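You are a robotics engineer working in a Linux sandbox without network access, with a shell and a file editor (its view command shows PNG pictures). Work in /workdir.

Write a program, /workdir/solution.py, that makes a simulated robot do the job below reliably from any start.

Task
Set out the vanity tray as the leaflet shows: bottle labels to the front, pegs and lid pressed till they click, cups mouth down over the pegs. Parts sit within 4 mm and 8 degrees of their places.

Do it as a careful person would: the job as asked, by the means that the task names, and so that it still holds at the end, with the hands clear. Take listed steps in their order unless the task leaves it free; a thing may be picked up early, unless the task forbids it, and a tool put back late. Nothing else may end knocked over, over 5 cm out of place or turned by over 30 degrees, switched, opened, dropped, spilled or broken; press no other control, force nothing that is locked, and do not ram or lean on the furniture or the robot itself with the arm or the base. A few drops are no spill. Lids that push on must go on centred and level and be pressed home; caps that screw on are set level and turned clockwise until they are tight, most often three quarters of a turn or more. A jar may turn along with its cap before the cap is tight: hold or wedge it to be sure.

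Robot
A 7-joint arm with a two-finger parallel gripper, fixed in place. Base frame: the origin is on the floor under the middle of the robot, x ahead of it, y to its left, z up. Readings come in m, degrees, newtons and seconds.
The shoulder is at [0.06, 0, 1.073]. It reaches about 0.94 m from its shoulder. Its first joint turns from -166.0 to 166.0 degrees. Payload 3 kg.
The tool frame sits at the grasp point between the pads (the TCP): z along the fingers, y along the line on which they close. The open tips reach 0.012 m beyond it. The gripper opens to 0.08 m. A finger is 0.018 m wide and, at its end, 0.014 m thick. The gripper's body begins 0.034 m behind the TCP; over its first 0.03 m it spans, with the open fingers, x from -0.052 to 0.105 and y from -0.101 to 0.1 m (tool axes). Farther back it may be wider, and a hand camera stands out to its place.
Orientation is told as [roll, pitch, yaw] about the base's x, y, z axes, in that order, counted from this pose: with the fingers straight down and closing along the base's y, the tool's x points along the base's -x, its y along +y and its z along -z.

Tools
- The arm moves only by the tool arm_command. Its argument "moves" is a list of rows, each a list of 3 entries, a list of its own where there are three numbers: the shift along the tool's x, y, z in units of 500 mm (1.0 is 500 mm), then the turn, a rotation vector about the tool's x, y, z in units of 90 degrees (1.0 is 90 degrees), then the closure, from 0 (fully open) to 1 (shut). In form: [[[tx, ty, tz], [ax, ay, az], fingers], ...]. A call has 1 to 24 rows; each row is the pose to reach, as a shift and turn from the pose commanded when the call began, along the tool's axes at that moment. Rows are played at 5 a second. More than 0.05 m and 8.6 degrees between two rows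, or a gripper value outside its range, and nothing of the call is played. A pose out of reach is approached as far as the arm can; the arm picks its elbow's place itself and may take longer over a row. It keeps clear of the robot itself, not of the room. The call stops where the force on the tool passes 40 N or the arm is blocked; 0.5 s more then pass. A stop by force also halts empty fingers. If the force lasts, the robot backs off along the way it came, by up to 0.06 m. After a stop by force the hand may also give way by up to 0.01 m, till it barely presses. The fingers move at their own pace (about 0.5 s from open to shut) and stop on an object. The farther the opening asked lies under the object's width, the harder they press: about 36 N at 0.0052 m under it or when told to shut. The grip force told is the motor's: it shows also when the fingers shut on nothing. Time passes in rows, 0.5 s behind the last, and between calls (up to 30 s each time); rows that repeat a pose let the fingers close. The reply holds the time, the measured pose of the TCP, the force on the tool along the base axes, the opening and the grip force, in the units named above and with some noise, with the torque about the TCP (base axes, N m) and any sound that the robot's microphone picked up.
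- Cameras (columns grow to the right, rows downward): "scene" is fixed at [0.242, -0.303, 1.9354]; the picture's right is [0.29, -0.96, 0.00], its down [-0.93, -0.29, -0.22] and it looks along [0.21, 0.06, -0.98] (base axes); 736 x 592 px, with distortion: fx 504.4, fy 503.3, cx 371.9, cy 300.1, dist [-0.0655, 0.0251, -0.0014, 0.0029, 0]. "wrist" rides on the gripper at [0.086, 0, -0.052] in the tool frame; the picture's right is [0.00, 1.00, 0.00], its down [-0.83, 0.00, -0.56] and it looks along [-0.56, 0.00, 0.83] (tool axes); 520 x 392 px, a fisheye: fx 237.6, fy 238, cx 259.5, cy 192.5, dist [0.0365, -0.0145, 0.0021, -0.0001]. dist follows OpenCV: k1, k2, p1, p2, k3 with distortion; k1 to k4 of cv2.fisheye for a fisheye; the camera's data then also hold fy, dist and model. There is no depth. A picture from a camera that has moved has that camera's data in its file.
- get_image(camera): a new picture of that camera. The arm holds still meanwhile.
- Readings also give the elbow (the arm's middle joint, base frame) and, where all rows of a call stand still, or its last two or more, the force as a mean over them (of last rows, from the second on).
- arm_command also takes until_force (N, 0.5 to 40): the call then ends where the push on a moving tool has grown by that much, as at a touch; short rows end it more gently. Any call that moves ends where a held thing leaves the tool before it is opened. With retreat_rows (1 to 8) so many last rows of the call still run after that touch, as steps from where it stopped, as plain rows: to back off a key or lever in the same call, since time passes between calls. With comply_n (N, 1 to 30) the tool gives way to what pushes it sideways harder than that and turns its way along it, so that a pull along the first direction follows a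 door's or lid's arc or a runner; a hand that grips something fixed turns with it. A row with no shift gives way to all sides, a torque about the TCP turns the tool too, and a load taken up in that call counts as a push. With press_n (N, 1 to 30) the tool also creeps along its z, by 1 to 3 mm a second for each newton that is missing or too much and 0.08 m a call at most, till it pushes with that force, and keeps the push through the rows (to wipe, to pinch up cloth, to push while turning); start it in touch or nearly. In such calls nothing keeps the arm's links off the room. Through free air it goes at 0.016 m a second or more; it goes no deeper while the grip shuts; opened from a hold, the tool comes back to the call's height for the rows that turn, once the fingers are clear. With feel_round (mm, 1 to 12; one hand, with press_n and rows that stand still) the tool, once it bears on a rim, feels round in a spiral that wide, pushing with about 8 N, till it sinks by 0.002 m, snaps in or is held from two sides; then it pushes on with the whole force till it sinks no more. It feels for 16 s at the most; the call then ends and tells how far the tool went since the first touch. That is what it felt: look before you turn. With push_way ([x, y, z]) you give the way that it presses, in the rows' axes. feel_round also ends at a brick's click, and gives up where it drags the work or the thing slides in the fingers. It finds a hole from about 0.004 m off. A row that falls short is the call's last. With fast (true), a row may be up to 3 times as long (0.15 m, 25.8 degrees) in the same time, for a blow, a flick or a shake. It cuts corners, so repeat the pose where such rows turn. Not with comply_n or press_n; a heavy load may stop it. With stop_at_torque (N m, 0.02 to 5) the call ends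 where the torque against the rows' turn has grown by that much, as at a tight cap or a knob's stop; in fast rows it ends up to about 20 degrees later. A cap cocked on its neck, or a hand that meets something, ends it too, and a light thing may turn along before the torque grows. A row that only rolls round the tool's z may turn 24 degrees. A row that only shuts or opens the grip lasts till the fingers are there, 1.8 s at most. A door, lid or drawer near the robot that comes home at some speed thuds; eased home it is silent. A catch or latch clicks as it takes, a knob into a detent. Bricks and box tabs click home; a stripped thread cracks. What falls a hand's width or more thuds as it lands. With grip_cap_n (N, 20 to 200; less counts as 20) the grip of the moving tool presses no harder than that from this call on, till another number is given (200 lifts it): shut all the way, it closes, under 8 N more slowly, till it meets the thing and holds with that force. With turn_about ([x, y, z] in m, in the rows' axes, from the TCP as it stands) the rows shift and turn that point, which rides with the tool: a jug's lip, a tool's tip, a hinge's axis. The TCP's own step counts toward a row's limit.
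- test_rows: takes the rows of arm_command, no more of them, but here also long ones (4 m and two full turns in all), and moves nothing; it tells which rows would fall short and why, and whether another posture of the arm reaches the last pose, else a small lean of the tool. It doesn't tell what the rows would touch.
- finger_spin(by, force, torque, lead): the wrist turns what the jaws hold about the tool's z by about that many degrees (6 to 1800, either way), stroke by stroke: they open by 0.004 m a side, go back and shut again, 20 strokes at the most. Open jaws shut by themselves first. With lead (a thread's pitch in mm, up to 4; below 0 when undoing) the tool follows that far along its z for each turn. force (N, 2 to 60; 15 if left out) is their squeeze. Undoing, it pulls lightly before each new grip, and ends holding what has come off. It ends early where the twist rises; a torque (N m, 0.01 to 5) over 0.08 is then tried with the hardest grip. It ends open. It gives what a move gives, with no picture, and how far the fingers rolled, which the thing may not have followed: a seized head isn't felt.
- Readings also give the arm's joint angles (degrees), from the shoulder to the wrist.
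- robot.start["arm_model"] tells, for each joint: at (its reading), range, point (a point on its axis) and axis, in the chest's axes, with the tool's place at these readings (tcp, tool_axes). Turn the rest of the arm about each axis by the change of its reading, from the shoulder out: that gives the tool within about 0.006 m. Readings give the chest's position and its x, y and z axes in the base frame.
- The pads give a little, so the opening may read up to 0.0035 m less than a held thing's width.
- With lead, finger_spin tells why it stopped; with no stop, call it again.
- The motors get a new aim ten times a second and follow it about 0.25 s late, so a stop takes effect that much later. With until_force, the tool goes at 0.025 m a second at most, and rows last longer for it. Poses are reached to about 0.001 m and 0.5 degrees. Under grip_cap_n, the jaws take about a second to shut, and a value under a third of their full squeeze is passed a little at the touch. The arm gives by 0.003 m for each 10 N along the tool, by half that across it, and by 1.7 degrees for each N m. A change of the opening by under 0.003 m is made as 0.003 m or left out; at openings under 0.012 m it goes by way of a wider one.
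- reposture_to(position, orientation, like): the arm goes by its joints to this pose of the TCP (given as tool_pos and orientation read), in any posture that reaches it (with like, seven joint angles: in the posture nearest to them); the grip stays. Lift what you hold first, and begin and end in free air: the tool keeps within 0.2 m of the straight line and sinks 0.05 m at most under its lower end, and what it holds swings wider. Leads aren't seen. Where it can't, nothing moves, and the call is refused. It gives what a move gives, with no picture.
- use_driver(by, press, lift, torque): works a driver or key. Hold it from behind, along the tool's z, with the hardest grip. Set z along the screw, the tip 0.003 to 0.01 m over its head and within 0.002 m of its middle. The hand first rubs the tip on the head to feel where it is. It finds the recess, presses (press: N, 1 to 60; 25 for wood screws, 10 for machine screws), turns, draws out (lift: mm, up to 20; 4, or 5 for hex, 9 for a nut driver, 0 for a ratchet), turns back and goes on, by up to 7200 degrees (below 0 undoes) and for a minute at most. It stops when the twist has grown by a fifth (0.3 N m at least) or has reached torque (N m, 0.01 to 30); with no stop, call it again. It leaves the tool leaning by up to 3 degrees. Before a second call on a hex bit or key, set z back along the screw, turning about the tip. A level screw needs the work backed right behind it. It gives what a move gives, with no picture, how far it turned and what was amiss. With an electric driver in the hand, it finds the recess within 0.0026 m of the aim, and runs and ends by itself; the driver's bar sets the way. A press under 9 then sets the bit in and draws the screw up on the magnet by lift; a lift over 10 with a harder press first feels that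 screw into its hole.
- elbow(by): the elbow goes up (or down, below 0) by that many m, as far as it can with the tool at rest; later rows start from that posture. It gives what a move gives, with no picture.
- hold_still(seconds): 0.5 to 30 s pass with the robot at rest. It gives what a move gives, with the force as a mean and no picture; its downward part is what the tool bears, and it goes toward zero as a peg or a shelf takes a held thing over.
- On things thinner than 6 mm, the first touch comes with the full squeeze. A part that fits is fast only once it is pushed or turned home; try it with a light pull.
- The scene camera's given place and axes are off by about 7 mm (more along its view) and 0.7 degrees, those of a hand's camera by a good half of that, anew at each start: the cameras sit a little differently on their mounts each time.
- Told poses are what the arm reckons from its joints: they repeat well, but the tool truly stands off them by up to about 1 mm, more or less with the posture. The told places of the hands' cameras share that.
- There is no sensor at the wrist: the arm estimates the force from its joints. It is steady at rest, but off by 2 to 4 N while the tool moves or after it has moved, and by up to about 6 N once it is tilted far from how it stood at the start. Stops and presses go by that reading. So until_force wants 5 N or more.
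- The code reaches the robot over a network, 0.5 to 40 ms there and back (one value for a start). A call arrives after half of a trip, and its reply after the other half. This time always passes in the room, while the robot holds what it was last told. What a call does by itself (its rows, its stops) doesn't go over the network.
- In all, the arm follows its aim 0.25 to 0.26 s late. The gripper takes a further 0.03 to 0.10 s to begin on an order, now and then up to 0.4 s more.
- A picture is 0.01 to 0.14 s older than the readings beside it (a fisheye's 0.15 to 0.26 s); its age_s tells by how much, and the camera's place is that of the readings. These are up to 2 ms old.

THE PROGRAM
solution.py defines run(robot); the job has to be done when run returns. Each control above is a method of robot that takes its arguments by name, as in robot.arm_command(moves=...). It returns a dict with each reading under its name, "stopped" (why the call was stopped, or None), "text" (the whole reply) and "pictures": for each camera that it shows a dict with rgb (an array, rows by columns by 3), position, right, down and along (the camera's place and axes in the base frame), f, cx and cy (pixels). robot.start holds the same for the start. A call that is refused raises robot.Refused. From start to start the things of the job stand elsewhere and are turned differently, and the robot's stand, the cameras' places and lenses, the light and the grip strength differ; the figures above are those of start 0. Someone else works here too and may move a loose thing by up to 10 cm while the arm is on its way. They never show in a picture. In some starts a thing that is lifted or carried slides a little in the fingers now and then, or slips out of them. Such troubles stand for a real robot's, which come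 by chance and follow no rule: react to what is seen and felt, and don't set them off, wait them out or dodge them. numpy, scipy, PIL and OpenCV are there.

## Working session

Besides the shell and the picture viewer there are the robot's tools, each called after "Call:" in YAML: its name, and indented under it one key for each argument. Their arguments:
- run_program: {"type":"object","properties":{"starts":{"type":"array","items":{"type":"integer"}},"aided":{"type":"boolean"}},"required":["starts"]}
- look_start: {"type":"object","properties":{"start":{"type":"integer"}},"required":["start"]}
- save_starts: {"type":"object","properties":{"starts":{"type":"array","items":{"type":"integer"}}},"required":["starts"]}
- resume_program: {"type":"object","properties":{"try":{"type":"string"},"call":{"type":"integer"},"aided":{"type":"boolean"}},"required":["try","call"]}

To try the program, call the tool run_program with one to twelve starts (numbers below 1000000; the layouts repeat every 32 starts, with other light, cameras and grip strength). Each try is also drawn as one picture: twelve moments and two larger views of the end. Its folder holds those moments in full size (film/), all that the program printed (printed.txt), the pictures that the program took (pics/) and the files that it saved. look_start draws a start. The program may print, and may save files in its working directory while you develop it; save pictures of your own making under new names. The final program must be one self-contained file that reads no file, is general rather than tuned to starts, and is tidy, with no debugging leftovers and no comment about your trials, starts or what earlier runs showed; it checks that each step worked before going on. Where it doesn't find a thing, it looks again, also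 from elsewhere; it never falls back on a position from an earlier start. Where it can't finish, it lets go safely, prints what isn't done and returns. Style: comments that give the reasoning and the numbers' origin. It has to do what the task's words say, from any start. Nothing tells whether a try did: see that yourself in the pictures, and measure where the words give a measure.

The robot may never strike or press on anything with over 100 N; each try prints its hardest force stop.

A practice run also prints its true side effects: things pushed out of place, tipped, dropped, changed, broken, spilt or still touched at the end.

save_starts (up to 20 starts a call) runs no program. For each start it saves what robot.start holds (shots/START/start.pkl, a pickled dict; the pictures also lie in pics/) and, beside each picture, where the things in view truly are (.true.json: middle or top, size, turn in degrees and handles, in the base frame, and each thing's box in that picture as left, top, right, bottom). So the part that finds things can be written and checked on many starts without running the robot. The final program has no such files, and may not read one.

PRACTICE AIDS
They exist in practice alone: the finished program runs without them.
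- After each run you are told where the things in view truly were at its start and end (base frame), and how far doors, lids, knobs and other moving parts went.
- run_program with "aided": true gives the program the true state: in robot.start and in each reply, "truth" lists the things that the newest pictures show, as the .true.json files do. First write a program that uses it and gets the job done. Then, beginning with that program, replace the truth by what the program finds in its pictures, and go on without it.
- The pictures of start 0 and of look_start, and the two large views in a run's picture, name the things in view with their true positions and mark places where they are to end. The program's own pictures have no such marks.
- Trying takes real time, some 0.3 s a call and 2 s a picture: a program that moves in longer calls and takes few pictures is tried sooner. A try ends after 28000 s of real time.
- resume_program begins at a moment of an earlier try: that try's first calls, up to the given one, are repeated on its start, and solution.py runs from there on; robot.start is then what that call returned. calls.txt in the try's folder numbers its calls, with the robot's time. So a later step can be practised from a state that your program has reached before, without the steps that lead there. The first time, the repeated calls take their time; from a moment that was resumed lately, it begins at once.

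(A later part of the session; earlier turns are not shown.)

```bash
cd /workdir && cat src/e_arm.py src/z_run.py dev/hook.py
```

```text
# ----------------------------------------------------------------------------------------------
# The arm
# ----------------------------------------------------------------------------------------------

FINGERS_DOWN = np.diag([-1.0, 1.0, -1.0])   # the tool's axes at orientation [0, 0, 0]
FULL_OPENING = 0.08
# The open pads' black faces on the camera's side, as measured: the middle of their tips, and their span.
PAD_TIPS, PAD_SPAN = np.array([9, 0, 8.35]) * MM, 97.4 * MM
STRETCHED = 27 * DEG    # joint 4 where upper arm and forearm are in line
SWIVEL = 0.25           # the elbow's readiness to swing aside, which it must near a straight wrist


class Trouble(Exception):
    """A step did not go as planned; whoever asked for it looks again and tries anew."""


def tool_axes(yaw, tilt=0.0, roll=0.0):
    """Fingers down, then tilted so that the hand leans to its camera's side, then turned by yaw."""
    return Rotation.from_euler("xyz", [roll, -tilt, yaw]).as_matrix() @ FINGERS_DOWN


def tool_angles(T):
    roll, pitch, yaw = Rotation.from_matrix(T[:3, :3] @ FINGERS_DOWN).as_euler("xyz")
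    return np.array([yaw, -pitch, roll])


def finger_shape(opening):
    """Both fingers in the tool frame: pads with straight backs, on links that slant outwards."""
    shape, half = Shape(), opening / MM / 2
    for side in (-1, 1):
        def section(inner, outer, z, width=18.0):
            return rectangle(width, outer - inner, z, y=side * (half + (inner + outer) / 2))
        shape.solid(section(0, 14, 12), section(0, 15, -7))
        shape.solid(section(0, 15, -7), section(12, 26, -22, 21))
        shape.solid(section(12, 26, -22, 21), section(12, 26, -34, 21))
    return shape


def hand_shape(spare=0.0):
    """The hand without its fingers in the tool frame, larger by spare (mm) on all sides."""
    def section(x0, x1, width, z):
        return rectangle(x1 - x0 + 2 * spare, width + 2 * spare, z + spare, x=(x0 + x1) / 2)
    shape = Shape()
    shape.solid(section(-21, 21, 204, -34), section(-32, 32, 204, -100))    # body
    shape.solid(section(-52, 0, 36, -45), section(-52, 0, 36, -100))        # box on its back
    shape.solid(section(66, 108, 36, -38), section(66, 108, 36, -90))       # camera
    shape.solid(section(20, 80, 24, -62), section(20, 80, 24, -100))        # its bracket
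    shape.solid(section(-45, 45, 200, -100), section(-45, 45, 200, -150))   # flange, grip, cable
    return shape.solid(circle(46 + spare, -150, sides=12), circle(46 + spare, -290, sides=12))


# What of the hand its own camera sees: the underside of the body.
PALM = Shape().solid(rectangle(46, 204, -34), rectangle(50, 204, -60))


def place_by_pads(views):
    """The camera's place in the tool frame, from how the wide open pads look to it."""
    def end_of_black(start, way):
        line = (start + np.outer(np.arange(0, 12, 0.05), way)) * MM
        grey = np.median([view.sample(view.project(transform(view.tool, line))[0]).mean(1) for view in views], 0)
        return line[gaussian_filter1d(grey, 8, order=1).argmax()]

    left, right = (end_of_black((9, 43 * side, 0), (0, side, 0))[1] for side in (-1, 1))
    tip = np.mean([end_of_black((9, 45 * side, 3), (0, 0, 1))[2] for side in (-1, 1)])
    eye = transform(inverse(views[0].tool), views[0].eye)
    return PAD_TIPS + (eye - (PAD_TIPS[0], (left + right) / 2, tip)) * PAD_SPAN / (right - left)


class Chain:
    """The arm's kinematics, for many poses at once, with the elbow up (joint 3 near zero)."""

    def __init__(self, start):
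        model, chest = start["arm_model"], np.array(start["chest position"])
        self.at = np.radians(model["at"])
        self.low, self.high = np.radians(model["range"]).T
        self.points = np.array(model["point"]) + chest
        self.axes = unit(np.array(model["axis"], float))
        self.tool = pose(np.array(model["tcp"]) + chest, np.array(model["tool_axes"]).T)
        self.shoulder = self.points[1]

    def forward(self, joints):
        """Tool positions and axes, and a point on each joint's axis with its direction."""
        R, t = np.tile(np.eye(3), (len(joints), 1, 1)), np.zeros((len(joints), 3))
        points, axes = [], []
        for point, axis, angle in zip(self.points, self.axes, (joints - self.at).T):
            points.append(R @ point + t)
            axes.append(R @ axis)
            R = R @ Rotation.from_rotvec(np.outer(angle, axis)).as_matrix()
            t = points[-1] - R @ point
        return R @ self.tool[:3, 3] + t, R @ self.tool[:3, :3], np.stack(points, 1), np.stack(axes, 1)

    def polar(self, positions):
        x, y = (positions[..., i] - self.shoulder[i] for i in (0, 1))
        return np.arctan2(y, x), np.hypot(x, y)

    def solve(self, tools, spare=True):
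        """Joint angles for these tool poses, and which of them are reached, with room to spare."""
        bearing = self.polar(tools[:, :3, 3])[0]
        joints = np.tile(np.radians([0, 20, 0, 110, 0, 50, 0.0]), (len(tools), 1))
        joints[:, 0] = bearing
        joints[:, 6] = bearing - np.arctan2(-tools[:, 0, 1], tools[:, 1, 1])
        miss, busy = np.zeros(len(tools)), np.arange(len(tools))
        for _ in range(40):
            position, R, points, axes = self.forward(joints[busy])
            turn = Rotation.from_matrix(tools[busy, :3, :3] @ R.transpose(0, 2, 1)).as_rotvec()
            error = np.hstack([tools[busy, :3, 3] - position, 0.3 * turn])
            miss[busy] = np.linalg.norm(error, axis=1)
            J = np.concatenate([np.cross(axes, position[:, None] - points), 0.3 * axes], 2)
            J[:, 2] *= SWIVEL
            damped = J.transpose(0, 2, 1) @ J + (2e-5 + 0.01 * miss[busy, None, None]) * np.eye(6)
            step = (J @ np.linalg.solve(damped, error[..., None]))[..., 0]
            step[:, 2] *= SWIVEL
            joints[busy] += step / np.maximum(1, np.abs(step).max(1) / 0.4)[:, None]
            joints[busy, 3] = joints[busy, 3].clip(STRETCHED + 3 * DEG, None)
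            busy = busy[miss[busy] > 0.3 * MM]
            if not len(busy):
                break
        middle = (self.low + self.high) / 2
        joints = middle + wrap(joints - middle)
        room = np.minimum(joints - self.low, self.high - joints)
        return joints, (miss < 0.5 * MM) & (room.min(1) > spare * 4 * DEG) & (room[:, 6] > spare * 10 * DEG)

    def wrist_points(self, joints):
        """Points on the underside of the wrist housing and the forearm, taken as a row of balls."""
        _, _, points, axes = self.forward(joints)
        ball = np.vstack([circle(np.cos(a), -np.sin(a), sides=n)
                          for a, n in ((0, 12), (0.6, 10), (1.1, 6), (np.pi / 2, 1))])
        # How far back along the forearm, how far to its side, and the radius (m).
        balls = [(0, -0.01, 0.054), (0, 0.04, 0.056), (0, 0.085, 0.056), (0.06, 0.09, 0.045),
                 (0.13, 0.07, 0.045), (0.2, 0.02, 0.06), (0.27, 0, 0.062)]
        return np.concatenate([(points[:, 5] - back * axes[:, 4] + side * axes[:, 5])[:, None]
                               + radius * ball for back, side, radius in balls], 1)


class Arm:
    """Moves the tool through poses given in the base frame, and takes the hand's pictures."""

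    def __init__(self, robot):
        self.robot = robot
        self.chain = Chain(robot.start)
        self.state = robot.start
        self.opening = self.width       # what the fingers are asked for with the next rows
        self.aimed = self.tool          # the commanded pose, from which the next rows count
        self.clicked = False
        told = robot.start["pictures"]["wrist"]
        axes = Rotation.from_matrix(np.transpose([told["right"], told["down"], told["along"]]))
        self.mount = inverse(self.tool) @ pose(told["position"], axes.as_matrix())

    @property
    def tool(self):
        roll, pitch, yaw = np.radians(self.state["orientation"])
        return pose(self.state["tool_pos"], tool_axes(yaw, -pitch, roll))

    @property
    def joints(self):
        return np.radians(self.state["joint angles"])

    @property
    def width(self):
        return self.state["width"]

    @property
    def alarmed(self):
        """Whether the last call ended because the fingers felt nothing between them any more."""
        return "left the tool" in (self.state["stopped"] or "")

    def look(self):
        # The camera's told pose and the tool's disagree by a millimetre or two. It is the tool
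        # that has to get somewhere, so the camera's pose is reckoned from the tool's.
        picture = self.robot.get_image(camera="wrist")["pictures"]["wrist"]
        return View(picture, self.tool, self.mount, self.width)

    def raised(self, height):
        return shifted(self.aimed, height * UP)

    def command(self, poses, **options):
        """Plays one row for each pose; tells whether it got to the last one unstopped."""
        closure = float(np.clip(1 - self.opening / FULL_OPENING, 0, 1))
        steps = np.array([inverse(self.aimed) @ T for T in poses])
        shifts, turns = steps[:, :3, 3] / 0.5, Rotation.from_matrix(steps[:, :3, :3]).as_rotvec() / (90 * DEG)
        try:
            self.state = self.robot.arm_command(
                moves=[[shift, turn, closure] for shift, turn in zip(shifts.tolist(), turns.tolist())], **options)
        except self.robot.Refused as refusal:
            raise Trouble(f"the arm refused a move ({refusal})") from None
        self.clicked |= any(sound in str(self.state.get("heard")) for sound in ("snap", "click"))
        stop, tool = self.state["stopped"] or "", self.tool
        # No reading tells the commanded pose, and the joints stick, so that the measured one strays
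        # from it by some tenths of a millimetre. It is reckoned from both: the longer the move,
        # the less the rows are to be trusted.
        reckoned, trust = poses[-1], 0.75 - np.linalg.norm(steps[-1][:3, 3]) / 0.2
        if "on the row's line" in stop:
            line = [between(A, B, share) for A, B in zip([self.aimed] + poses, poses) for share in np.linspace(0, 1, 9)]
            reckoned = min(line, key=lambda T: np.linalg.norm(T[:3, 3] - tool[:3, 3]))
        elif stop or gap(tool, reckoned)[0] > 2 * MM:
            trust = 0
        self.aimed = between(tool, reckoned, max(trust, 0))
        distance, angle = gap(tool, poses[-1])
        return not stop and distance < 8 * MM and angle < 3 * DEG

    def follow(self, poses, stride=0.045, **options):
        """Goes straight from pose to pose; tells whether it got to the last one unstopped."""
        path = []
        for A, B in zip([self.aimed] + poses, poses):
            distance, angle = gap(A, B)
            count = int(max(distance / stride, angle / (8.1 * DEG))) + 1
            path += [between(A, B, share) for share in np.arange(1, count + 1) / count]
        path.append(path[-1])   # a still row, so that the next picture, which is old, shows no motion
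        return all(self.command(path[first:first + 24], **options) for first in range(0, len(path), 24))

    def set_opening(self, opening, **options):
        self.opening = opening
        self.command([self.aimed] * 2, **options)

    def feel_round(self, force, spiral):
        """Feels round on a rim for the hole, and then presses straight down."""
        self.command([self.aimed] * 24, press_n=force, feel_round=spiral, push_way=(-self.aimed[2, :3]).tolist())

    def rest(self, seconds):
        self.state = self.robot.hold_still(seconds=seconds)

    def tidy_posture(self):
        """Goes back to the posture that the plans assume, since the wrist's housing swings with
        the elbow. With joint steps of 30 degrees, the tool strays by about 8 mm on the way."""
        for _ in range(3):
            joints, reached = self.chain.solve(self.tool[None])
            drift = joints[0] - self.joints
            swing = np.linalg.norm(self.chain.wrist_points(joints) - self.chain.wrist_points(self.joints[None]), axis=2)
            if not reached[0] or swing.max() < 0.02:
                return
            like = self.joints + drift / max(np.abs(drift).max() / (30 * DEG), 1)
            try:
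                self.state = self.robot.reposture_to(position=self.state["tool_pos"], like=np.degrees(like).tolist(),
                                                     orientation=self.state["orientation"])
            except self.robot.Refused:
                return      # the posture that it has reaches this pose as well
            self.aimed = self.tool


def run(robot):
    job = Job(robot)
    try:
        job.work()
    except Trouble as trouble:
        print(f"Giving up: {trouble}.")
        job.let_go()
    left = [thing.name for thing in job.world.things.values() if thing.seat and not thing.seated]
    print("Not done: " + ", ".join(left) + "." if left else "The tray is set out.")


# ---- development logging (never in the final file)
import time as _time
_T = {}
import pickle as _pickle, traceback as _tb, base64 as _b64
_LOG = {"pics": [], "calls": [], "states": {}}
_STATE = None
_ONLY = []
_DROP = []
_DROPPING = []
#STATE
_TN={'caddy':'amenity caddy','dispenser':'hand wash dispenser','yellow carton':'shower cap carton','pink carton':'cotton bud carton','teal kit':'teal dental kit','orange kit':'orange dental kit','soap':'lavender soap','shampoo':'shampoo miniature','shower gel':'shower gel miniature','body lotion':'body lotion miniature','left cup':'rinse cup','right cup':'rinse cup','dish':'china soap dish','conditioner':'conditioner miniature','jar':'cotton pad jar','comb':'comb carton','sign':'welcome sign','left peg':'cup peg','right peg':'cup peg','lid':'wooden jar lid'}
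_BASE = _STATE["call"] if _STATE else 0
def _n(): return _BASE + len(_LOG["calls"])
class _Spy:
    def __init__(s, r): s.r = r; s.start = _STATE["start"] if _STATE else r.start; s.Refused = r.Refused
    def __getattr__(s, n):
        def call(**kw):
            if len(_LOG["calls"]) > 1300 + 100 * _DROPS or sum(x.startswith("TROUBLE") for x in _NOTES) > 7 + 2 * _DROPS: raise SystemError("dev guard")
            dropping = n == "arm_command" and _DROPPING and _DROPPING.pop()
            if dropping:
                rows = kw["moves"]; k = min(int(np.random.default_rng(_n()).choice([2, 2, 3, 3, 3, 4, 4, 5, 5, 6, 8, 12])), len(rows) - 5)
                wide = max(1 - (_JOB[0].arm.width + 0.012) / 0.08, 0)
                kw = dict(moves=rows[:k] + [[r[0], r[1], wide] for r in (rows[k], rows[k + 1], rows[k + 2], rows[k + 2])] + [rows[k + 2]] * 4)
            _t0 = _time.time(); out = getattr(s.r, n)(**kw); _e = _T.setdefault(n, [0, 0.0]); _e[0] += 1; _e[1] += _time.time() - _t0; out['wall'] = _time.time() - _t0
            if dropping: out["stopped"] = "DROPPED in row %d: the held thing left the tool" % k; note("   at", out["tool_pos"])
            j = _JOB[0]
            if n == "get_image":
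                _LOG["pics"].append(dict(width=j.arm.width, tool=j.arm.tool, truth=out.get("truth"), call=_n() + 1, camera=kw["camera"],
                    poses={k: t.pose for k, t in j.world.things.items()}, holding=j.load and j.load.thing.name, held=j.load and j.load.pose))
            _LOG["calls"].append((n, kw, {k: v for k, v in out.items() if k not in ("pictures", "truth")}))
            if out.get("heard"): note("   HEARD", out["heard"], "call", _n())
            if out.get("stopped") and "as much as was asked" not in out["stopped"] and "bears again" not in out["stopped"]: note("   STOPPED", out["stopped"][:70], "call", _n())
            return out
        return call
_JOB = []
_init = Job.__init__
def _init2(self, robot):
    _JOB.append(self); _init(self, robot)
    if _STATE:
        self.arm.state, self.arm.opening, self.arm.mount = _STATE["arm"]
        self.world.counter = _STATE["counter"]; self.world.extent = Delaunay(_STATE["extent"])
        for k, (p, host, seated, label) in _STATE["things"].items():
            t = self.world.things[k]; t.pose, t.host, t.seated, t.label = p, host and self.world.things[host], seated, label
        self.survey = lambda: None
Job.__init__ = _init2
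_see = Job.see_to
def _see2(self, thing):
    if not thing.seated:
        w, a = self.world, self.arm
        st = {k: v for k, v in a.robot.start.items() if k not in ("pictures", "truth")}
        st["pictures"] = {"wrist": {k: v for k, v in a.robot.start["pictures"]["wrist"].items() if k != "rgb"}}
        _LOG["states"].setdefault(thing.name, dict(call=_n(), start=st, arm=({k: v for k, v in a.state.items() if k not in ("pictures", "truth")}, a.opening, a.mount),
            counter=w.counter, extent=w.extent.points, things={k: (t.pose, t.host and t.host.name, t.seated, t.label) for k, t in w.things.items()}))
    if _ONLY and thing.name not in _ONLY: return
    _see(self, thing)
Job.see_to = _see2
_DROPS = len(_DROP)
_follow, _travel = Arm.follow, Job.travel
def _travel2(self, goal):
    if self.load and self.load.thing.name in _DROP:
        _DROP.remove(self.load.thing.name); _DROPPING.append(True)
    _travel(self, goal)
Job.travel = _travel2
_seek = Job.seek
def _seek2(self, thing):
    _seek(self, thing)
    found = thing.pose is not None
    for t in _LOG["pics"][-1].get("truth") or []:
        if t["name"] == _TN.get(thing.name) and "centre" in t: note("   TRUTH", thing.name, t["centre"], "tilt", t["tilt"], "yaw", t["yaw"], t["foot_top_z"], "err", 1000 * (thing.kind.middle(thing.pose) - t["centre"]) if found else None, "lean", round(lean_of(thing.pose) / DEG) if found else 0)
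Job.seek = _seek2
_run = run
def run(robot):
    np.set_printoptions(precision=1, suppress=True, linewidth=200)
    _t0 = _time.time()
    try:
        _run(_Spy(robot))
    except Exception:
        print(_tb.format_exc()); raise
    finally:
        note('TIMES', round(_time.time() - _t0), 'cpu', round(_time.process_time()), {k: (v[0], round(v[1])) for k, v in _T.items()})
        j = _JOB[0]
        _LOG.update(base=_BASE, mount=j.arm.mount, tray=j.world.tray.pose, counter=j.world.counter, start={k: v for k, v in j.arm.robot.start.items() if k != "pictures"},
                    end={k: (t.pose, t.seated) for k, t in j.world.things.items()})
        _pickle.dump(_LOG, open("log.pkl", "wb"))

_NOTES = []
def note(*w):
    _NOTES.append(" ".join(str(x) for x in w)); open("notes.txt", "w").write("\n".join(_NOTES) + "\n")
```

```bash
cd /workdir && cat src/f_plan.py
```

```text
# ----------------------------------------------------------------------------------------------
# Keeping clear of things
# ----------------------------------------------------------------------------------------------

HAND_SKIN = hand_shape(spare=3).skin(9 * MM)
FINGER_SKIN = finger_shape(2 * MM).skin(4 * MM)


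def gripper_skin(opening):
    spread = np.sign(FINGER_SKIN) * [0, opening / 2 - MM, 0]
    return np.vstack([HAND_SKIN, FINGER_SKIN + spread])


class Terrain:
    """The height of whatever stands on the counter. The hand only ever goes up and down between
    things, so a pose is free, with the whole way down to it, if the hand stays over this surface."""

    CELL = 2 * MM
    ORIGIN = np.array([-0.4, -1.2])
    MARGINS = (2, 4, 8, 14, 24)     # mm to the side

    def __init__(self, things, floor):
        self.height = np.full((900, 1200), floor, np.float32)
        for shape, T in things:
            corners = transform(T, shape.corners())
            (i0, j0), (i1, j1) = self.cells(corners.min(0) - 2 * MM), self.cells(corners.max(0) + 4 * MM)
            i, j = np.mgrid[i0:i1, j0:j1]
            top = corners[:, 2].max() + 0.01
            sky = np.stack([i * self.CELL + self.ORIGIN[0], j * self.CELL + self.ORIGIN[1],
                            np.full(i.shape, top)], -1).reshape(-1, 3)
            drop = shape.entry(transform(inverse(T), sky), transform(inverse(T), sky - UP), 0.5 * MM)
            self.height[i0:i1, j0:j1] = np.maximum(self.height[i0:i1, j0:j1], top - drop.reshape(i.shape))
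        self.widened = {}

    def cells(self, points):
        index = np.rint((points[..., :2] - self.ORIGIN) / self.CELL).astype(int)
        return index[..., 0].clip(0, 899), index[..., 1].clip(0, 1199)

    def surface(self, margin):
        """The heights, with everything wider by margin (mm) on all sides."""
        if margin not in self.widened:
            disc = cv2.getStructuringElement(cv2.MORPH_ELLIPSE, (abs(margin) + 1,) * 2)
            self.widened[margin] = (cv2.dilate if margin > 0 else cv2.erode)(self.height, disc)
        return self.widened[margin]

    def headroom(self, points, margin):
        """For each set of points: how far it is above everything within margin (mm) of it."""
        return (points[..., 2] - self.surface(margin)[self.cells(points)]).min(-1)

    def bears(self, kind, T):
        """Whether a thing can rest at T: it sinks into nothing, and is propped on all sides of its middle."""
        skin = transform(T, kind.shape.skin(7 * MM))
        feet = skin[self.headroom(skin[:, None], 6) < 6 * MM] - kind.middle(T)
        return self.headroom(skin, -6) > -3 * MM and (feet @ circle(1, 0, sides=8).T > -4 * MM).any(0).all()

    def margin(self, points):
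        """For each set of points: the widest of the margins (mm) that it keeps, or 0."""
        kept, free = np.zeros(len(points)), np.arange(len(points))
        for margin in self.MARGINS:
            free = free[self.headroom(points[free], margin) > 0.5 * MM]
            kept[free] = margin
        return kept


def carried(tools, points):
    """Points of the tool frame, for each of many tool poses."""
    return points @ tools[:, :3, :3].transpose(0, 2, 1) + tools[:, None, :3, 3]


def drawn_back(tool):
    """Where the hand goes as it lets go. If it lies nearly level, it can't rise before it has backed off."""
    return tool @ pose(-0.025 * UP) if tool[2, 2] > -np.cos(58 * DEG) else tool


def over(thing, tool, opening):
    """The tool raised till all of the hand is well over the thing's top."""
    top = transform(thing.pose, thing.kind.shape.corners())[:, 2].max()
    lowest = transform(tool, gripper_skin(opening))[:, 2].min()
    return shifted(tool, max(top + 0.018 - lowest, 0.02) * UP)


def plan_route(chain, terrain, start, joints, goal, skin, lowest=0.0):
    """Tool poses from start to goal that keep the skin points over everything, or None.

    The tool swings round the shoulder, so that the first joint does most of the work. Where that
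    is out of reach, it is first drawn in to where the arm is most nimble, and turned there. Where it
    can't rise over its neighbours at either end, it slips out between them."""
    end_joints, reached = chain.solve(goal[None])
    if not reached[0]:
        return None
    a, b = (np.array([*chain.polar(T[:3, 3]), T[2, 3], *tool_angles(T)]) for T in (start, goal))
    # Of the two ways round, take the one that the last joint's range allows.
    turn = (b[0] - a[0]) - (end_joints[0, 6] - joints[6])
    b[3] = a[3] + turn + wrap(b[3] - a[3] - turn)
    radii = sorted((0.62, 0.5, 0.7), key=lambda radius: abs(radius - a[1]) + abs(radius - b[1]))
    for slip, radius in product((False, True), [None] + radii):
        stations = [a, b]
        if radius:
            stations[1:1] = [np.array([s[0], radius, *s[2:]]) for s in (a, b)]
        course = [a]
        for p, q in zip(stations, stations[1:]):
            length = np.hypot((q[0] - p[0]) * max(p[1], q[1]), q[1] - p[1])
            rows = int(max(length / 0.043, np.linalg.norm(q[3:] - p[3:]) / (7.8 * DEG))) + 1
            course += list(np.linspace(p, q, 3 * rows + 1)[1:])     # three checks to a row
        tools = np.array([pose([chain.shoulder[0] + r * np.cos(bearing),
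                                chain.shoulder[1] + r * np.sin(bearing), z], tool_axes(*angles))
                          for bearing, r, z, *angles in course])
        points = carried(tools, skin)
        short = 0.025 - terrain.headroom(points, 24)
        if slip:
            away = np.minimum(*(np.linalg.norm((points - end)[..., :2], axis=2).max(1) for end in points[[0, -1]]))
            for margin in (14, 8, 4, 2):
                short[away < 6 * margin * MM] = 0.018 - terrain.headroom(points[away < 6 * margin * MM], margin)
        for _ in range(3):
            need = np.maximum(tools[:, 2, 3] + short, max(min(a[2], b[2]), lowest))
            need[[0, -1]] = np.maximum(need[[0, -1]], [a[2], b[2]])
            need = cv2.dilate(need[None], np.ones((1, 7)))[0]
            # Up once and down once, and no higher than it takes.
            tools[:, 2, 3] = np.minimum(np.maximum.accumulate(need),
                                        np.maximum.accumulate(need[::-1])[::-1])
            way, reached = chain.solve(tools, spare=np.arange(len(tools)) > 2)
            room, margin = (0.01, 14) if slip else (0.025, 24)
            short = np.maximum(room - terrain.headroom(chain.wrist_points(way), margin), 0)
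            if short.max() < MM:
                break
        reached[:3] |= tools[0, 2, 3] < a[2] + 5 * MM       # where it is, it can be
        if reached.all() and short.max() < MM and np.abs(np.diff(way[3:, 6])).max(initial=0) < 1:
            # The arm lags behind its rows; it waits a row at either corner, so as not to cut it.
            return [tools[0], *tools[::3], tools[-1], goal]
    return None


# ----------------------------------------------------------------------------------------------
# Choosing grips
# ----------------------------------------------------------------------------------------------

@dataclass(eq=False)
class Grip:
    tool: np.ndarray    # in the part's frame
    hold: Hold
    cost: float

    @property
    def opening(self):
        return (self.hold.width + 2 * self.hold.spare) * MM


@cache
def grips_of(kind):
    grips = []
    for hold in kind.holds:
        for tilt in np.radians(hold.tilts):
            # The tips end 12 mm beyond the TCP and are 18 mm wide.
            z = hold.tips + 12 * np.cos(tilt) + 9 * abs(np.sin(tilt))
            for off in {0, -hold.slack, hold.slack}:
                grips += [Grip(upright(hold.x * MM, 0, z * MM, yaw * DEG) @ pose((off * MM, 0, 0), tool_axes(0, tilt)),
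                               hold, hold.cost + abs(tilt / (18 * DEG)) ** 1.5 + 2 * bool(off))
                          for yaw in hold.yaws]
    return grips


def grips_lying(kind, T, terrain):
    """Grips for a part that lies at T. One across it, with the hand tilted far towards its top, can
    stand it up, which tilts the hand as far the other way."""
    across = unit(np.cross(UP, T[:3, 2])) if kind.shape.cones else min(T[:3, :2].T, key=lambda axis: abs(axis[2]))
    pinches = []        # the way that the fingers close, the point between them, and the width there
    for waist in np.outer(kind.waists, UP) * MM:
        outside = waist + 0.1 * across @ T[:3, :3]
        pinches.append((across, transform(T, waist), 200 * (1 - kind.shape.entry(outside, waist[None], 0)[0])))
    if kind is PEG:     # short enough to be taken by its ends, as it must be if it has rolled against a wall
        pinches += [(T[:3, 2], kind.middle(T) + off * MM * across, kind.length / MM) for off in (-6, 0, 6)]
    itself, grips = Terrain([(kind.shape, T)], 0), []
    for closing, middle, width in pinches:
        up = unit(UP - closing[2] * closing)
        axes = np.stack([np.cross(closing, up), closing, up], 1)
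        # What stands well is first stood on the counter, and then seated with a proper grip.
        hold = Hold(width, 0, spare=np.clip(width / 4, 4.5, 7), final=kind.wobble > 0)
        for yaw, tilt in product((0, np.pi), np.radians(range(-64, 65, 4))):
            grip = Grip(pose(middle, axes @ tool_axes(yaw, tilt)), hold, 0)
            # The hand stays off everything, but the tips' lowest corner must get under the part's middle.
            skin = transform(grip.tool, gripper_skin(grip.opening))
            rise = max(1.2 * MM - min(terrain.headroom(skin, 2), itself.headroom(skin, 2)), 0)
            bite = (12 * np.cos(tilt) + 9 * abs(np.sin(tilt))) * MM - rise
            if bite > (-2.5 if kind is SIGN else 3) * MM:
                grips.append(Grip(inverse(T) @ shifted(grip.tool, rise * UP), hold, (rise / (6 * MM)) ** 2 + abs(tilt)))
    return grips


RUN_UP = 4 * MM     # between the fingers and a part that they are about to push


def pushes(kind, T, shift, terrain):
    """Poses of the shut fingers, as grips, from which they can push a part that lies at T by this shift."""
    body, way, grips = transform(T, kind.shape.skin(7 * MM)), unit(shift), []
    track = np.linspace(0, 1, 12)[:, None, None] * shift
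    if terrain.headroom(body + track, -6).min() < -3 * MM or not terrain.bears(kind, shifted(T, shift)):
        return []
    for yaw, tilt in product(np.arctan2(way[1], way[0]) + np.arange(4) * 90 * DEG, np.radians((0, 16, -16, 32, -32))):
        tool = pose(kind.middle(T), tool_axes(yaw, tilt))
        skin = transform(tool, gripper_skin(0))
        tips = skin[skin[:, 2] < skin[:, 2].min() + 0.012]
        back = ((body @ way).min() - (tips @ way).max() - RUN_UP) * way
        rise = max(1.2 * MM - terrain.headroom(skin + back + track, 4).min(), 0)
        overlap = body[:, 2].max() - (tips[:, 2].min() + rise)
        if overlap > 3.5 * MM:
            grips.append(Grip(inverse(T) @ shifted(tool, back + rise * UP), Hold(0, 0, spare=0), 8 * MM / overlap))
    return grips


def grips_at(kind, T, terrain):
    return grips_lying(kind, T, terrain) if lying(T) else grips_of(kind)


@dataclass
class Move:
    """One carry: into the part's seat, or else aside."""
    cost: float
    thing: Thing = None
    grip: Grip = None
    place: Place = None


NO_MOVE = Move(np.inf)


class Planner:
    """Weighs the ways in which one part can be taken and set down. A cost of 1 is about as bad as
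    a hand tilted by 18 degrees or passing within 8 mm of something."""

    CROWDING = {24: 0, 14: 0.3, 8: 1, 4: 2.5, 2: 6, 0: np.inf}  # the cost of each margin (mm)

    def __init__(self, arm, world, thing, ignore=()):
        self.arm, self.chain, self.world, self.thing = arm, arm.chain, world, thing
        self.terrain = world.terrain(thing, *ignore)
        self.grips = self.untried(grips_at(thing.kind, thing.pose, self.terrain))
        self.seats = [seat.pose for seat in world.seats(thing)]

    def untried(self, grips):
        return [grip for grip in grips
                if not any(np.allclose(grip.tool, failed.tool, atol=2 * MM) for failed in self.thing.failed)]

    def costs(self, grips, poses):
        """How awkward each grip is with the part at each pose; inf where it can't be done."""
        costs = np.full((len(grips), len(poses)), np.inf)
        tools = (np.array(poses) @ np.reshape([grip.tool for grip in grips], (-1, 1, 4, 4))).reshape(-1, 4, 4)
        openings = np.repeat([grip.opening for grip in grips], len(poses))
        for opening in set(openings):
            # Round parts bring the hand to the same pose in many ways.
            index = np.flatnonzero(openings == opening)
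            _, first, same = np.unique(tools[index].round(4) + 0.0, axis=0,
                                       return_index=True, return_inverse=True)
            batches = np.array_split(tools[index[first]], len(first) // 200 + 1)
            costs.flat[index] = np.concatenate([self.tool_costs(b, opening) for b in batches])[same.ravel()]
        return costs

    def tool_costs(self, tools, opening):
        margins = self.terrain.margin(carried(tools, gripper_skin(opening)))
        tilts = np.degrees(np.arccos(-tools[:, 2, 2].clip(-1, 1)))      # of the hand as it is, lying parts too
        costs = np.where(tilts < 76, (tilts / 55) ** 6, np.inf) + [self.CROWDING[margin] for margin in margins]
        free = np.flatnonzero(np.isfinite(costs))
        if len(free):
            joints, reached = self.chain.solve(tools[free])
            reached &= self.chain.solve(pose(0.05 * UP) @ tools[free])[1]       # to lift it
            wrist = self.chain.wrist_points(joints)
            costs[free[~reached | (self.terrain.headroom(wrist, 8) < 4 * MM)]] = np.inf
            # Corrections need room in the joints: mind a nearly stretched or tightly folded elbow.
            elbow = joints[:, 3] / DEG
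            costs[free] += (np.maximum(0, 52 - elbow) / 9) ** 2 + np.maximum(0, elbow - 150) / 4
        return costs

    def snags(self, grips, T, leaving=False):
        """For each grip: inf if with the part at T the hand would meet the part itself, or else 0."""
        itself = Terrain([(self.thing.kind.shape, T)], 0)
        tools = [drawn_back(T @ grip.tool) if leaving else T @ grip.tool for grip in grips]
        return np.array([0 if itself.headroom(transform(tool, gripper_skin(grip.opening)), 2) > 0 else np.inf
                         for tool, grip in zip(tools, grips)])

    def own_costs(self, grips, T):
        return self.snags(grips, T) + [grip.cost for grip in grips]

    def leaving(self, grips, goals):
        """How awkward each grip is with the part at each of these goals, which differ only in place and turn."""
        return self.costs(grips, goals) + self.snags(grips, goals[0], leaving=True)[:, None]

    def seating_with(self, grips):
        costs = np.full((len(grips), len(self.seats)), np.inf)
        final = np.flatnonzero([grip.hold.final for grip in grips])
        costs[final] = self.leaving([grips[i] for i in final], self.seats)
        return costs

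    @cached_property
    def taking(self):
        return self.costs(self.grips, [self.thing.pose])[:, 0] + self.own_costs(self.grips, self.thing.pose)

    @cached_property
    def seating(self):
        return self.seating_with(self.grips)

    def load(self, grip):
        """The skin of the hand with the part in it."""
        part = transform(inverse(grip.tool), self.thing.kind.shape.skin(7 * MM))
        return np.vstack([gripper_skin(grip.opening), part])

    def cheapest(self, costs, grips, goals):
        """Of a table of costs by grip and goal, the least one for which there are ways, too."""
        arm, chain, costs, terrain = self.arm, self.chain, costs.copy(), self.world.terrain()
        for _ in range(20):
            if not np.isfinite(costs).any():
                break
            i, j = np.unravel_index(costs.argmin(), costs.shape)
            grip = grips[i]
            start, goal = self.thing.pose @ grip.tool, goals[j] @ grip.tool
            if not plan_route(chain, terrain, arm.tool, arm.joints, over(self.thing, start, grip.opening),
                              gripper_skin(grip.opening)):
                costs[i] = np.inf
            elif not plan_route(chain, self.terrain, start, chain.solve(start[None])[0][0], goal, self.load(grip)):
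                costs[i, j] = np.inf
            else:
                return costs[i, j], grip, j
        return np.inf, None, 0

    def direct(self):
        cost, grip, j = self.cheapest(self.taking[:, None] + self.seating, self.grips, self.seats)
        return Move(cost, self.thing, grip, self.world.seats(self.thing)[j])

    def spots(self, places, rest):
        return [upright(*place, self.world.counter, yaw) @ rest for place in places for yaw in np.arange(12) * 30 * DEG]

    def aside(self, places, rest=np.eye(4)):
        """To one of these places, resting so, and turned so that the next carry is easy."""
        kind = self.thing.kind
        if not len(places):
            return NO_MOVE
        spots = self.spots(places, rest)
        again = grips_at(kind, spots[0], Terrain([], self.world.counter))
        onward = self.seating_with(again).min(1)
        if lying(rest):
            stood = self.leaving(again, self.spots(places, np.eye(4))).min(1)
            onward = np.minimum(onward, stood + kind.wobble + 4)
        onward += self.own_costs(again, spots[0])
        second = onward.argsort()[:16]
        # If the seat is hemmed in for now, any turn will do for a part that is to stand.
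        later = (self.costs([again[i] for i in second], spots) + onward[second, None]).min(
            0, initial=np.inf if lying(rest) else 20)
        # Standing a part up leaves so few of the grips that all must be tried.
        first = np.flatnonzero(np.isfinite(self.taking)) if lying(self.thing.pose) else self.taking.argsort()[:8]
        grips = [self.grips[i] for i in first]
        cost, grip, j = self.cheapest(self.taking[first, None] + self.leaving(grips, spots) + later, grips, spots)
        return Move(cost + (0 if lying(rest) else kind.wobble), self.thing, grip, Place(spots[j]))

    def free_places(self, shun=(), rest=np.eye(4)):
        """Roomy places within easy reach, where the counter is sure to be: amid the things as found."""
        size = np.linalg.norm(transform(rest, self.thing.kind.shape.corners())[:, :2], axis=1).max()
        places = np.mgrid[-0.2:1:0.015, -1:1:0.015].reshape(2, -1).T
        places = places[self.world.extent.find_simplex(places) >= 0]
        low, tall = (cv2.distanceTransform((self.terrain.height < self.world.counter + height).astype(np.uint8),
                                           cv2.DIST_L2, 3)[self.terrain.cells(places)] * Terrain.CELL
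                     for height in (2 * MM, 40 * MM))
        merit = np.minimum(tall, 0.12) - 0.5 * np.maximum(np.abs(self.chain.polar(places)[1] - 0.57) - 0.1, 0)
        for point in shun:
            merit -= np.maximum(0.22 - np.linalg.norm(places - point[:2], axis=1), 0)
        merit[low < size + 12 * MM] = -np.inf
        chosen = []
        while len(chosen) < 4 and np.isfinite(merit.max()):
            chosen.append(places[merit.argmax()])
            merit[np.linalg.norm(places - chosen[-1], axis=1) < 0.09] = -np.inf
        return chosen

    def rescue(self):
        """For a part that has fallen over: straight to its seat, or stood up, or else laid where there is room."""
        kind, T = self.thing.kind, self.thing.pose
        move = min(self.direct(), self.aside(self.free_places()), key=lambda move: move.cost)
        if np.isinf(move.cost) and kind.lies:
            # Of the ways in which it can lie, the one that has the same side up.
            rest = max((kind.resting(tip, spin + turn) for tip, spin in kind.lies
                        for turn in (range(0, 360, 2) if kind.shape.cones else (0, 180))),
                       key=lambda rest: rest[2, :3] @ T[2, :3])
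            move = self.aside(self.free_places(rest=rest), rest)
        return move

    def shove(self):
        """For a fallen part that no grip gets at: a push, along it or across, to where one does."""
        kind, T, moves = self.thing.kind, self.thing.pose, [NO_MOVE]
        ways = circle(1, 0, sides=4) @ rotation(np.arctan2(T[1, 2], T[0, 2]) * UP).T
        for way, distance in product(ways, np.array([7, 13, 19, 26, 50, 100, 160]) * MM):
            goal, grips = shifted(T, distance * way), self.untried(pushes(kind, T, distance * way, self.terrain))
            if grips and (distance < 0.03 or self.world.extent.find_simplex(kind.middle(goal)[:2]) >= 0):
                later = self.costs(grips_lying(kind, goal, self.terrain), [goal]).min(initial=np.inf)
                costs = self.costs(grips, [T, goal]).sum(1) + self.own_costs(grips, T) + later + distance / 0.02
                cost, grip, _ = self.cheapest(costs[:, None], grips, [goal])
                moves.append(Move(cost, self.thing, grip, Place(goal)))
        return min(moves, key=lambda move: move.cost)

    def ease(self):
        return self.taking.min(initial=np.inf) + (0 if lying(self.thing.pose) else self.seating.min())


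def next_move(arm, world, thing):
    """The next carry on the way to having this part seated: straight there if that is easy enough,
    else to a place where it can be taken anew, or else of another part that is in the way."""
    planner = Planner(arm, world, thing)
    move = planner.rescue() if lying(thing.pose) else planner.direct()
    if move.cost < (np.inf if lying(thing.pose) else 8):
        return move
    if np.isfinite(planner.ease()) and not lying(thing.pose):
        aside = planner.aside(planner.free_places())
        move = aside if aside.cost + 4 < move.cost else move
    if move.cost < 14:
        return move
    ends = [thing.pose[:3, 3], planner.seats[0][:3, 3]]
    loose = [other for other in world.things.values() if other is not thing and other.seat
             and other.pose is not None and not other.seated and np.isfinite(other.kind.wobble)]
    # Imagine all loose parts gone, then put back those that do no harm, the farthest first.
    loose.sort(key=lambda other: -np.linalg.norm(other.pose[:3, 3] - ends, axis=1).min())
    limit = Planner(arm, world, thing, loose).ease() + 3
    for other in list(loose) if planner.ease() > limit else []:
        rest = [each for each in loose if each is not other]
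        if Planner(arm, world, thing, rest).ease() <= limit:
            loose = rest
    for other in reversed(loose) if planner.ease() > limit else []:
        clearing = Planner(arm, world, other)
        cleared = clearing.aside(clearing.free_places(shun=ends))
        if np.isfinite(cleared.cost):
            return cleared
    return planner.shove() if lying(thing.pose) and np.isinf(planner.ease()) else move
```

```bash
cd /workdir && sed -n 1,330p src/g_job.py
```

```text
# ----------------------------------------------------------------------------------------------
# The job
# ----------------------------------------------------------------------------------------------

@dataclass
class Load:
    """The part in the fingers."""
    thing: Thing
    grip: Grip
    pose: np.ndarray    # in the tool frame
    width: float        # the opening that was read once it was gripped
    origin: Place
    taken_at: np.ndarray

    @property
    def edge_on(self):
        """Whether the camera sees no more of it than a thin edge."""
        return self.grip.hold.width < 5

    def skin(self):
        return transform(self.pose, self.thing.kind.shape.skin(7 * MM))

    def as_seen(self, step):
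        """Its pose in the tool frame after a shift and a turn, and wider between the pads by a share."""
        squash = (self.width / MM + 1) / self.grip.hold.width if self.thing.kind.dent else 1
        return stepped(step) @ np.diag([1, squash + step[6], 1, 1]) @ self.pose

    def fit(self, views, others, reaches, start=(0, 0, 0), slack=1.0):
        """Fits it to pictures: (support, pose). It starts so far (mm) along the pads and down
        between them, and turned by so many degrees."""
        kind = self.thing.kind
        along, sink, turn = start
        slack = max(slack, 3 * lying(self.origin.pose))     # the tips' mere corners hold it less firmly
        start = np.array([*(along * MM * np.eye(3)[0] - sink * MM * views[0].tool[2, :3]), 0, turn * DEG, 0, 0])
        # The pads give a little. What is held by one end droops, and what came out of a holder may
        # have leant in it. Rounded edges make it look narrower, which must not pass for distance.
        sigma = [0.8 * MM * slack, 0.4 * MM, 0.6 * MM * slack, (1 if self.grip.hold.x else 0.3) * DEG,
                 (0.8 if self.thing.home else 0.4) * DEG * slack, 0.3 * DEG,
                 (2 if kind.dent else 0.5) * MM / np.ptp(transform(self.pose, kind.shape.corners())[:, 1])]
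        fit = fit_edges(kind.shape, lambda step: [(view, view.camera, view.tool @ self.as_seen(start + step))
                                                  for view in views], sigma, reaches, others)
        return fit.support, stepped(start + fit.step) @ self.pose

    def fit_slid(self, views, others, alongs=(0,), sinks=(0,), turns=(0,), slack=3):
        """The best fit among these ways in which it can have slid between the pads."""
        return max((self.fit(views, others, (4, 3, 2, 2), start, slack) for start in product(alongs, sinks, turns)),
                   key=lambda fit: fit[0])


SINKS = range(0, 24, 4)     # mm; a part that has slid farther is no longer between the pads
# The pockets leave about 1 mm of play. A part that lands on the rim twice is tried off by so many
# millimetres along the pads, where the pictures tell least, and across them.
TRIES = [(0, 0), (0, 0), (-1.4, 0), (1.4, 0), (0, -1.4), (0, 1.4), (-2.7, 0), (2.7, 0),
         (-1, -1), (1, 1), (1, -1), (-1, 1), (0, -2.7), (0, 2.7), (-4, 0), (4, 0)]


class Job:
    def __init__(self, robot):
        self.arm = Arm(robot)
        self.world = World()
        self.load = None
        self.astray = []        # things that are not where they were thought to be
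        self.cleared = []       # things that only seemed so, for the way the hand looked at them

    # Getting about ---------------------------------------------------------------------------

    def check_load(self, look=False):
        """Raises trouble if the fingers have lost their load."""
        arm, load = self.arm, self.load
        if load is None:
            return
        if load.thing.kind.dent:    # so light a grip hardly shows in the readings
            there = (not (look or arm.alarmed)
                     or load.fit_slid([arm.look()], self.world.obstacles(), sinks=SINKS)[0] > 0.35)
        else:
            there = arm.width > 0.6 * load.width and arm.state["gripper_force"] > 5
        if not there:
            # It has fallen to the counter, or on to what stands there, somewhere under the hand.
            T = arm.tool @ load.pose
            self.world.put(load.thing, upright(*T[:2, 3], self.world.counter, yaw_of(T)))
            self.load = self.world.carried = None
            load.thing.label = 0
            self.astray.append(load.thing)
            raise Trouble(f"the {load.thing.name} slipped out of the fingers")

    def move(self, poses, **options):
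        arm = self.arm
        for _ in range(3):
            arrived = arm.follow(poses, **options)
            self.check_load()
            if arrived:
                return
            if arm.state["stopped"] and not arm.alarmed:
                break
            poses = poses[np.argmin([gap(arm.tool, T)[0] for T in poses]):]
        raise Trouble(f"the arm did not get there ({arm.state['stopped'] or 'out of reach'})")

    def route(self, goal):
        """A way to the goal. A load is carried low, so as not to fall far. The empty hand goes high
        if it can, over things that someone may have moved meanwhile."""
        arm, terrain = self.arm, self.world.terrain()
        skin = gripper_skin(max(arm.width, arm.opening))
        if self.load:
            return plan_route(arm.chain, terrain, arm.tool, arm.joints, goal, np.vstack([skin, self.load.skin()]))
        return (plan_route(arm.chain, terrain, arm.tool, arm.joints, goal, skin, goal[2, 3])
                or plan_route(arm.chain, terrain, arm.tool, arm.joints, goal, skin))

    def travel(self, goal):
        route = self.route(goal)
        if route is None:
            raise Trouble("there is no way to get there")
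        self.move(route[:-1])
        self.arm.tidy_posture()     # here it still has room all round
        self.check_load()
        if gap(self.arm.aimed, goal)[0] > 3 * MM:
            self.move([goal])

    def fly(self, position, yaw, tilt):
        """Takes a picture from high over everything; yaw counts from the bearing."""
        arm = self.arm
        bearing, radius = arm.chain.polar(np.array(position))
        for radius in np.clip(radius, 0.40, 0.74) + np.array([0, -0.05, 0.05, -0.1, 0.1, -0.16]):
            place = arm.chain.shoulder[:2] + radius * np.array([np.cos(bearing), np.sin(bearing)])
            route = self.route(pose([*place, position[2]], tool_axes(bearing + yaw * DEG, tilt * DEG)))
            if route:
                arm.follow(route)
                arm.tidy_posture()
                break
        return arm.look()

    def lower(self, goal, marks=(), force=6):
        """Goes straight down to the goal till it touches; tells how far it stopped short.

        A stop takes effect a quarter of a second late, so it crawls near the marks: the heights
        over the goal at which a touch is to be expected."""
        arm, marks = self.arm, list(marks)
        for _ in range(5):
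            before, heights = arm.tool, [max(arm.aimed[2, 3] - goal[2, 3], MM)]
            while heights[-1] > 0:
                near = any(-3 * MM < heights[-1] - mark < 6 * MM for mark in marks)
                heights.append(max(heights[-1] - (1.2 if near else 4) * MM, 0))
            arrived = arm.follow([shifted(goal, height * UP) for height in heights[1:]], until_force=force)
            self.check_load()
            # The force reading jumps by some newtons as the arm sets off, so a stop is a touch
            # only if a second try gets no farther.
            if arrived or before[2, 3] - arm.tool[2, 3] < 0.8 * MM:
                break
            marks.append(arm.tool[2, 3] - goal[2, 3])
        return arm.tool[2, 3] - goal[2, 3]

    # Surveying -------------------------------------------------------------------------------

    def find_tray(self):
        self.arm.follow([self.arm.raised(1.12 - self.arm.tool[2, 3])])
        tray = self.world.tray
        for bearing in np.radians([20, -20, 55, -55, 0]):
            out = np.array([np.cos(bearing), np.sin(bearing)])
            view = self.fly((*(self.arm.chain.shoulder[:2] + 0.52 * out), 1.14), 0, -10)
            search = Search([view], upright(*0.5 * out, COUNTER, bearing), (1.0, 1.2), 5 * MM)
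            for T in search.candidates(tray, 3):
                T, fit = fit_pose(TRAY.shape, T, [view], [0.01, 0.01, 0.01, 0.01, 0.01, 0.05], (5, 3, 2))
                if fit.support > 0.6 and fit.count > 250:
                    tray.pose = upright(*T[:2, 3], COUNTER, yaw_of(T))
                    return view
        raise Trouble("the tray is nowhere to be seen")

    def calibrate(self, views, doubt):
        """Finds how the hand camera really sits, and the tray, from pictures taken all round it.
        The camera is turned about the pads, and shifted by about doubt at most."""
        def placing(step):
            mount = pose(PAD_TIPS) @ stepped(step) @ pose(-PAD_TIPS) @ self.arm.mount
            return [(view, view.tool @ mount, nudged(start, step[6:])) for view in views]

        start = self.world.tray.pose
        sigma = [doubt] * 3 + [0.5 * DEG] * 3 + [0.01, 0.01, 2 * MM, 0, 0, 2 * DEG]     # the tray lies flat
        fit = fit_edges(TRAY.shape, placing, sigma, (12, 9, 6, 4, 3, 2, 2))
        for view, camera, tray in placing(fit.step):
            view.camera = camera
        self.arm.mount = inverse(view.tool) @ camera
        self.world.tray.pose, self.world.counter = tray, tray[2, 3]
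        note("calibrated", round(fit.support, 3), 1000 * (place_by_pads(views) - self.arm.mount[:3, 3]))

    def sweep(self, turn=0, height=0.34):
        """Pictures of the counter all round the tray."""
        stations = [(0.44, 0, 175, -22), (0.22, 0.02, 175, -22), (-0.2, 0.1, 175, -22), (-0.42, 0.08, 175, -22),
                    (-0.44, -0.12, 0, -15), (-0.22, -0.16, 0, -15), (0.2, -0.16, 0, -15), (0.44, -0.14, 0, -15)]
        return [self.fly(transform(self.world.tray.pose, (x, y, height)), yaw + turn, tilt)
                for x, y, yaw, tilt in stations]

    def survey(self):
        world = self.world
        views = [self.find_tray()]
        over = transform(world.tray.pose, (0, -0.04, 0.29))
        views += [self.fly(over, yaw, tilt) for yaw, tilt in ((-85, 0), (0, 18), (0, -25), (90, 0), (175, 0))]
        self.calibrate(views, 5 * MM)
        # From afar a shift of the camera looks much like a turn; the pads, close by, tell them apart.
        self.arm.mount[:3, 3] = place_by_pads(views)
        self.calibrate(views, 0)
        views += self.sweep()
        world.take_stock(views)
        if len(world.standing()) < len(world.things):
            world.take_stock(views + self.sweep(turn=-80, height=0.31))
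        world.extent = Delaunay([thing.pose[:2, 3] for thing in world.standing()])

    def look_round(self, thing, near):
        """Seeks a thing about this pose, from two sides or four: (sighting, pictures)."""
        views = []
        for yaws in ((0, 180), (90, -90)):
            views += [self.fly((*thing.kind.middle(near)[:2], self.world.counter + 0.29), yaw, -22) for yaw in yaws]
            sighting = self.world.search_round(thing, near, views)
            note(f"   relocate {thing.name} {sighting.rating:.2f}", sighting.pose is not None and (sighting.pose[:3, 3] - near[:3, 3]) * 1000, 0 if sighting.pose is None else round(lean_of(sighting.pose) / DEG))
            # What lies may be propped on something, which takes pictures from all sides to tell.
            if sighting.rating > (SURE if sighting.host else PLAIN) and lean_of(sighting.pose) < 5 * DEG:
                break
        return sighting, views

    def seek(self, thing):
        """Looks for a thing that is not where it was: near there, and unless it is plain to see
        there, all over the counter. If it is nowhere, it is left without a pose."""
        world, near, best, views = self.world, thing.pose, Sighting(), []
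        if near is None and thing.home and world.home(thing).host.pose is not None:
            near = world.home(thing).pose
        if near is not None:
            best, views = self.look_round(thing, near)
        if best.rating < (SURE if best.host else PLAIN):
            search = world.whole_counter(views + self.sweep(-40, 0.31), thing, *world.contents(thing))
            afar = world.search_for(thing, search, groups=3)
            note(f"   afar {afar.rating:.2f}")
            promising = afar.rating > max(best.rating - 0.1, GONE)
            if promising and (best.rating < SURE or gap(afar.pose, best.pose)[0] > 0.1):
                best, views = max((best, views), self.look_round(thing, afar.pose), key=lambda pair: pair[0].rating)
        if best.rating > SURE:
            world.accept(thing, best, views)
        else:
            world.forget(thing)

    # Taking ----------------------------------------------------------------------------------

    def approach(self, move):
        """Comes down over the part; tells whether all is still as the move was planned for."""
        thing, world, arm, planned = move.thing, self.world, self.arm, move.thing.pose
        arm.opening = move.grip.opening
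        hover = over(thing, planned @ move.grip.tool, arm.opening)
        high = shifted(hover, max(world.counter + 0.24 - hover[2, 3], 0.03) * UP)
        views = []
        if self.route(high):
            self.travel(high)
            views.append(arm.look())
            loose = [other for other in world.standing(*self.cleared) if not other.host]
            self.astray += world.missing(loose, views[0])
            if self.astray:
                return False
            self.move([hover])
        else:
            self.travel(hover)
        views.append(arm.look())
        # It may have been moved since the first picture.
        latest = world.refine(thing, thing.pose, views[-1:])[1]
        note(f"  latest {latest:.2f}")
        if latest < FOUND and not thing.host and thing not in self.cleared:
            self.astray.append(thing)
            return False
        guesses, doubt = [thing.pose], 3 * MM
        if thing.kind is SIGN and thing.host:   # edge on it shows little; its slot tells more
            T, rating = world.refine(thing.host, thing.host.pose, views)
            note(f"  holder {rating:.2f}", 1000 * (T[:3, 3] - thing.host.pose[:3, 3]))
            if rating > FOUND:
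                world.put(thing.host, T)
                guesses, doubt = [thing.pose] + tipped_in_slot(world.home(thing)), 0.2 * MM
        T, rating = world.best(thing, guesses, views, doubt)
        note(f"  hover {rating:.2f}", 1000 * (T[:3, 3] - planned[:3, 3]), round(wrap(yaw_of(T) - yaw_of(planned)) / DEG, 1))
        doubles, others = thing.kind.doubles(T), world.obstacles(thing)
        counts = [sum(view.confirms(thing.kind.shape, each, others) for view in views) for each in doubles]
        if len(doubles) > 1: note(f"  alike {counts[0]:.0f} {max(counts):.0f} {np.median(counts):.0f}", np.argmax(counts))
        if max(counts) > counts[0] + 8:
            T, rating = world.refine(thing, doubles[np.argmax(counts)], views)
        if rating >= FOUND:
            world.put(thing, T)
        elif thing not in self.cleared or rating < GONE:
            self.astray.append(thing)
            return False
        world.read_label(thing, views)
        distance, angle = gap(planned, thing.pose)
        return distance < 4 * MM and angle < 9 * DEG

    def descend(self, tool, feel=0.0):
        """Brings the empty hand straight down to this pose, or by up to feel farther, till it touches."""
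        self.move([shifted(tool, (self.arm.tool[2, 3] - tool[2, 3]) * UP)])
        if self.lower(shifted(tool, -feel * UP), marks=[feel] * bool(feel), force=8) > 3 * MM + feel:
            raise Trouble("the hand met something on its way down")

    def take(self, move):
        thing, arm, grip, kind = move.thing, self.arm, move.grip, move.thing.kind
        tool = thing.pose @ grip.tool
        self.astray.append(thing)   # until it is in the fingers
        # For the edges of the thin sign, the tips must be right down on what it lies on.
        self.descend(tool, feel=3 * MM * (kind is SIGN and lying(thing.pose)))
        if kind.dent:
            # The fingers overshoot on a soft wall and come back; the wall takes a second to follow.
            for _ in range(2):
                arm.set_opening((grip.hold.width - kind.dent) * MM)
                arm.rest(1)
        else:
            arm.set_opening(0, grip_cap_n=kind.squeeze)
            # The pads give, and so the opening reads up to 3.5 mm under the width.
            if not max(grip.hold.width - 5, 1) < arm.width / MM < grip.hold.width + 3:
                raise Trouble(f"the fingers did not close on the {thing.name}")
        self.astray.remove(thing)
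        origin = Place(inverse(thing.host.pose) @ thing.pose, thing.host, 0.03) if thing.host else Place(thing.pose)
        # The pads have centred and squared it. Along them it is off by what the hand was off.
        miss = inverse(arm.tool) @ tool
        held = stepped([miss[0, 3], 0, miss[2, 3], 0, miss[0, 2], 0]) @ inverse(grip.tool)
        self.load = load = Load(thing, grip, held, arm.width, origin, arm.tool)
        self.world.carried = thing
        thing.host, thing.seated, thing.clicked = None, False, False
        before = load.pose  # dev
        views, others = [arm.look()], self.world.obstacles()
        # A wide search would take one face of the thin sign for the other.
        support, held = load.fit(views, others, (2, 2, 2) if load.edge_on else (4, 3, 2, 2))
        rival, other = load.fit_slid(views, others, alongs=(-2.5, 2.5), slack=1)
        load.pose = other if rival > support + 0.15 and not load.edge_on else held
        note(f"  closed w{arm.width * 1000:.1f} f{arm.state['gripper_force']} s{support:.2f} r{rival:.2f}", 1000 * (load.pose - before)[:3, 3])

    def shove(self, move):
        """Pushes a fallen part out of a tight corner, slowly, so that it does not roll on."""
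        thing, arm = move.thing, self.arm
        start, shift = thing.pose @ move.grip.tool, (move.place.pose - thing.pose)[:3, 3]
        thing.failed += (move.grip,)    # it is not pushed the same way twice
```

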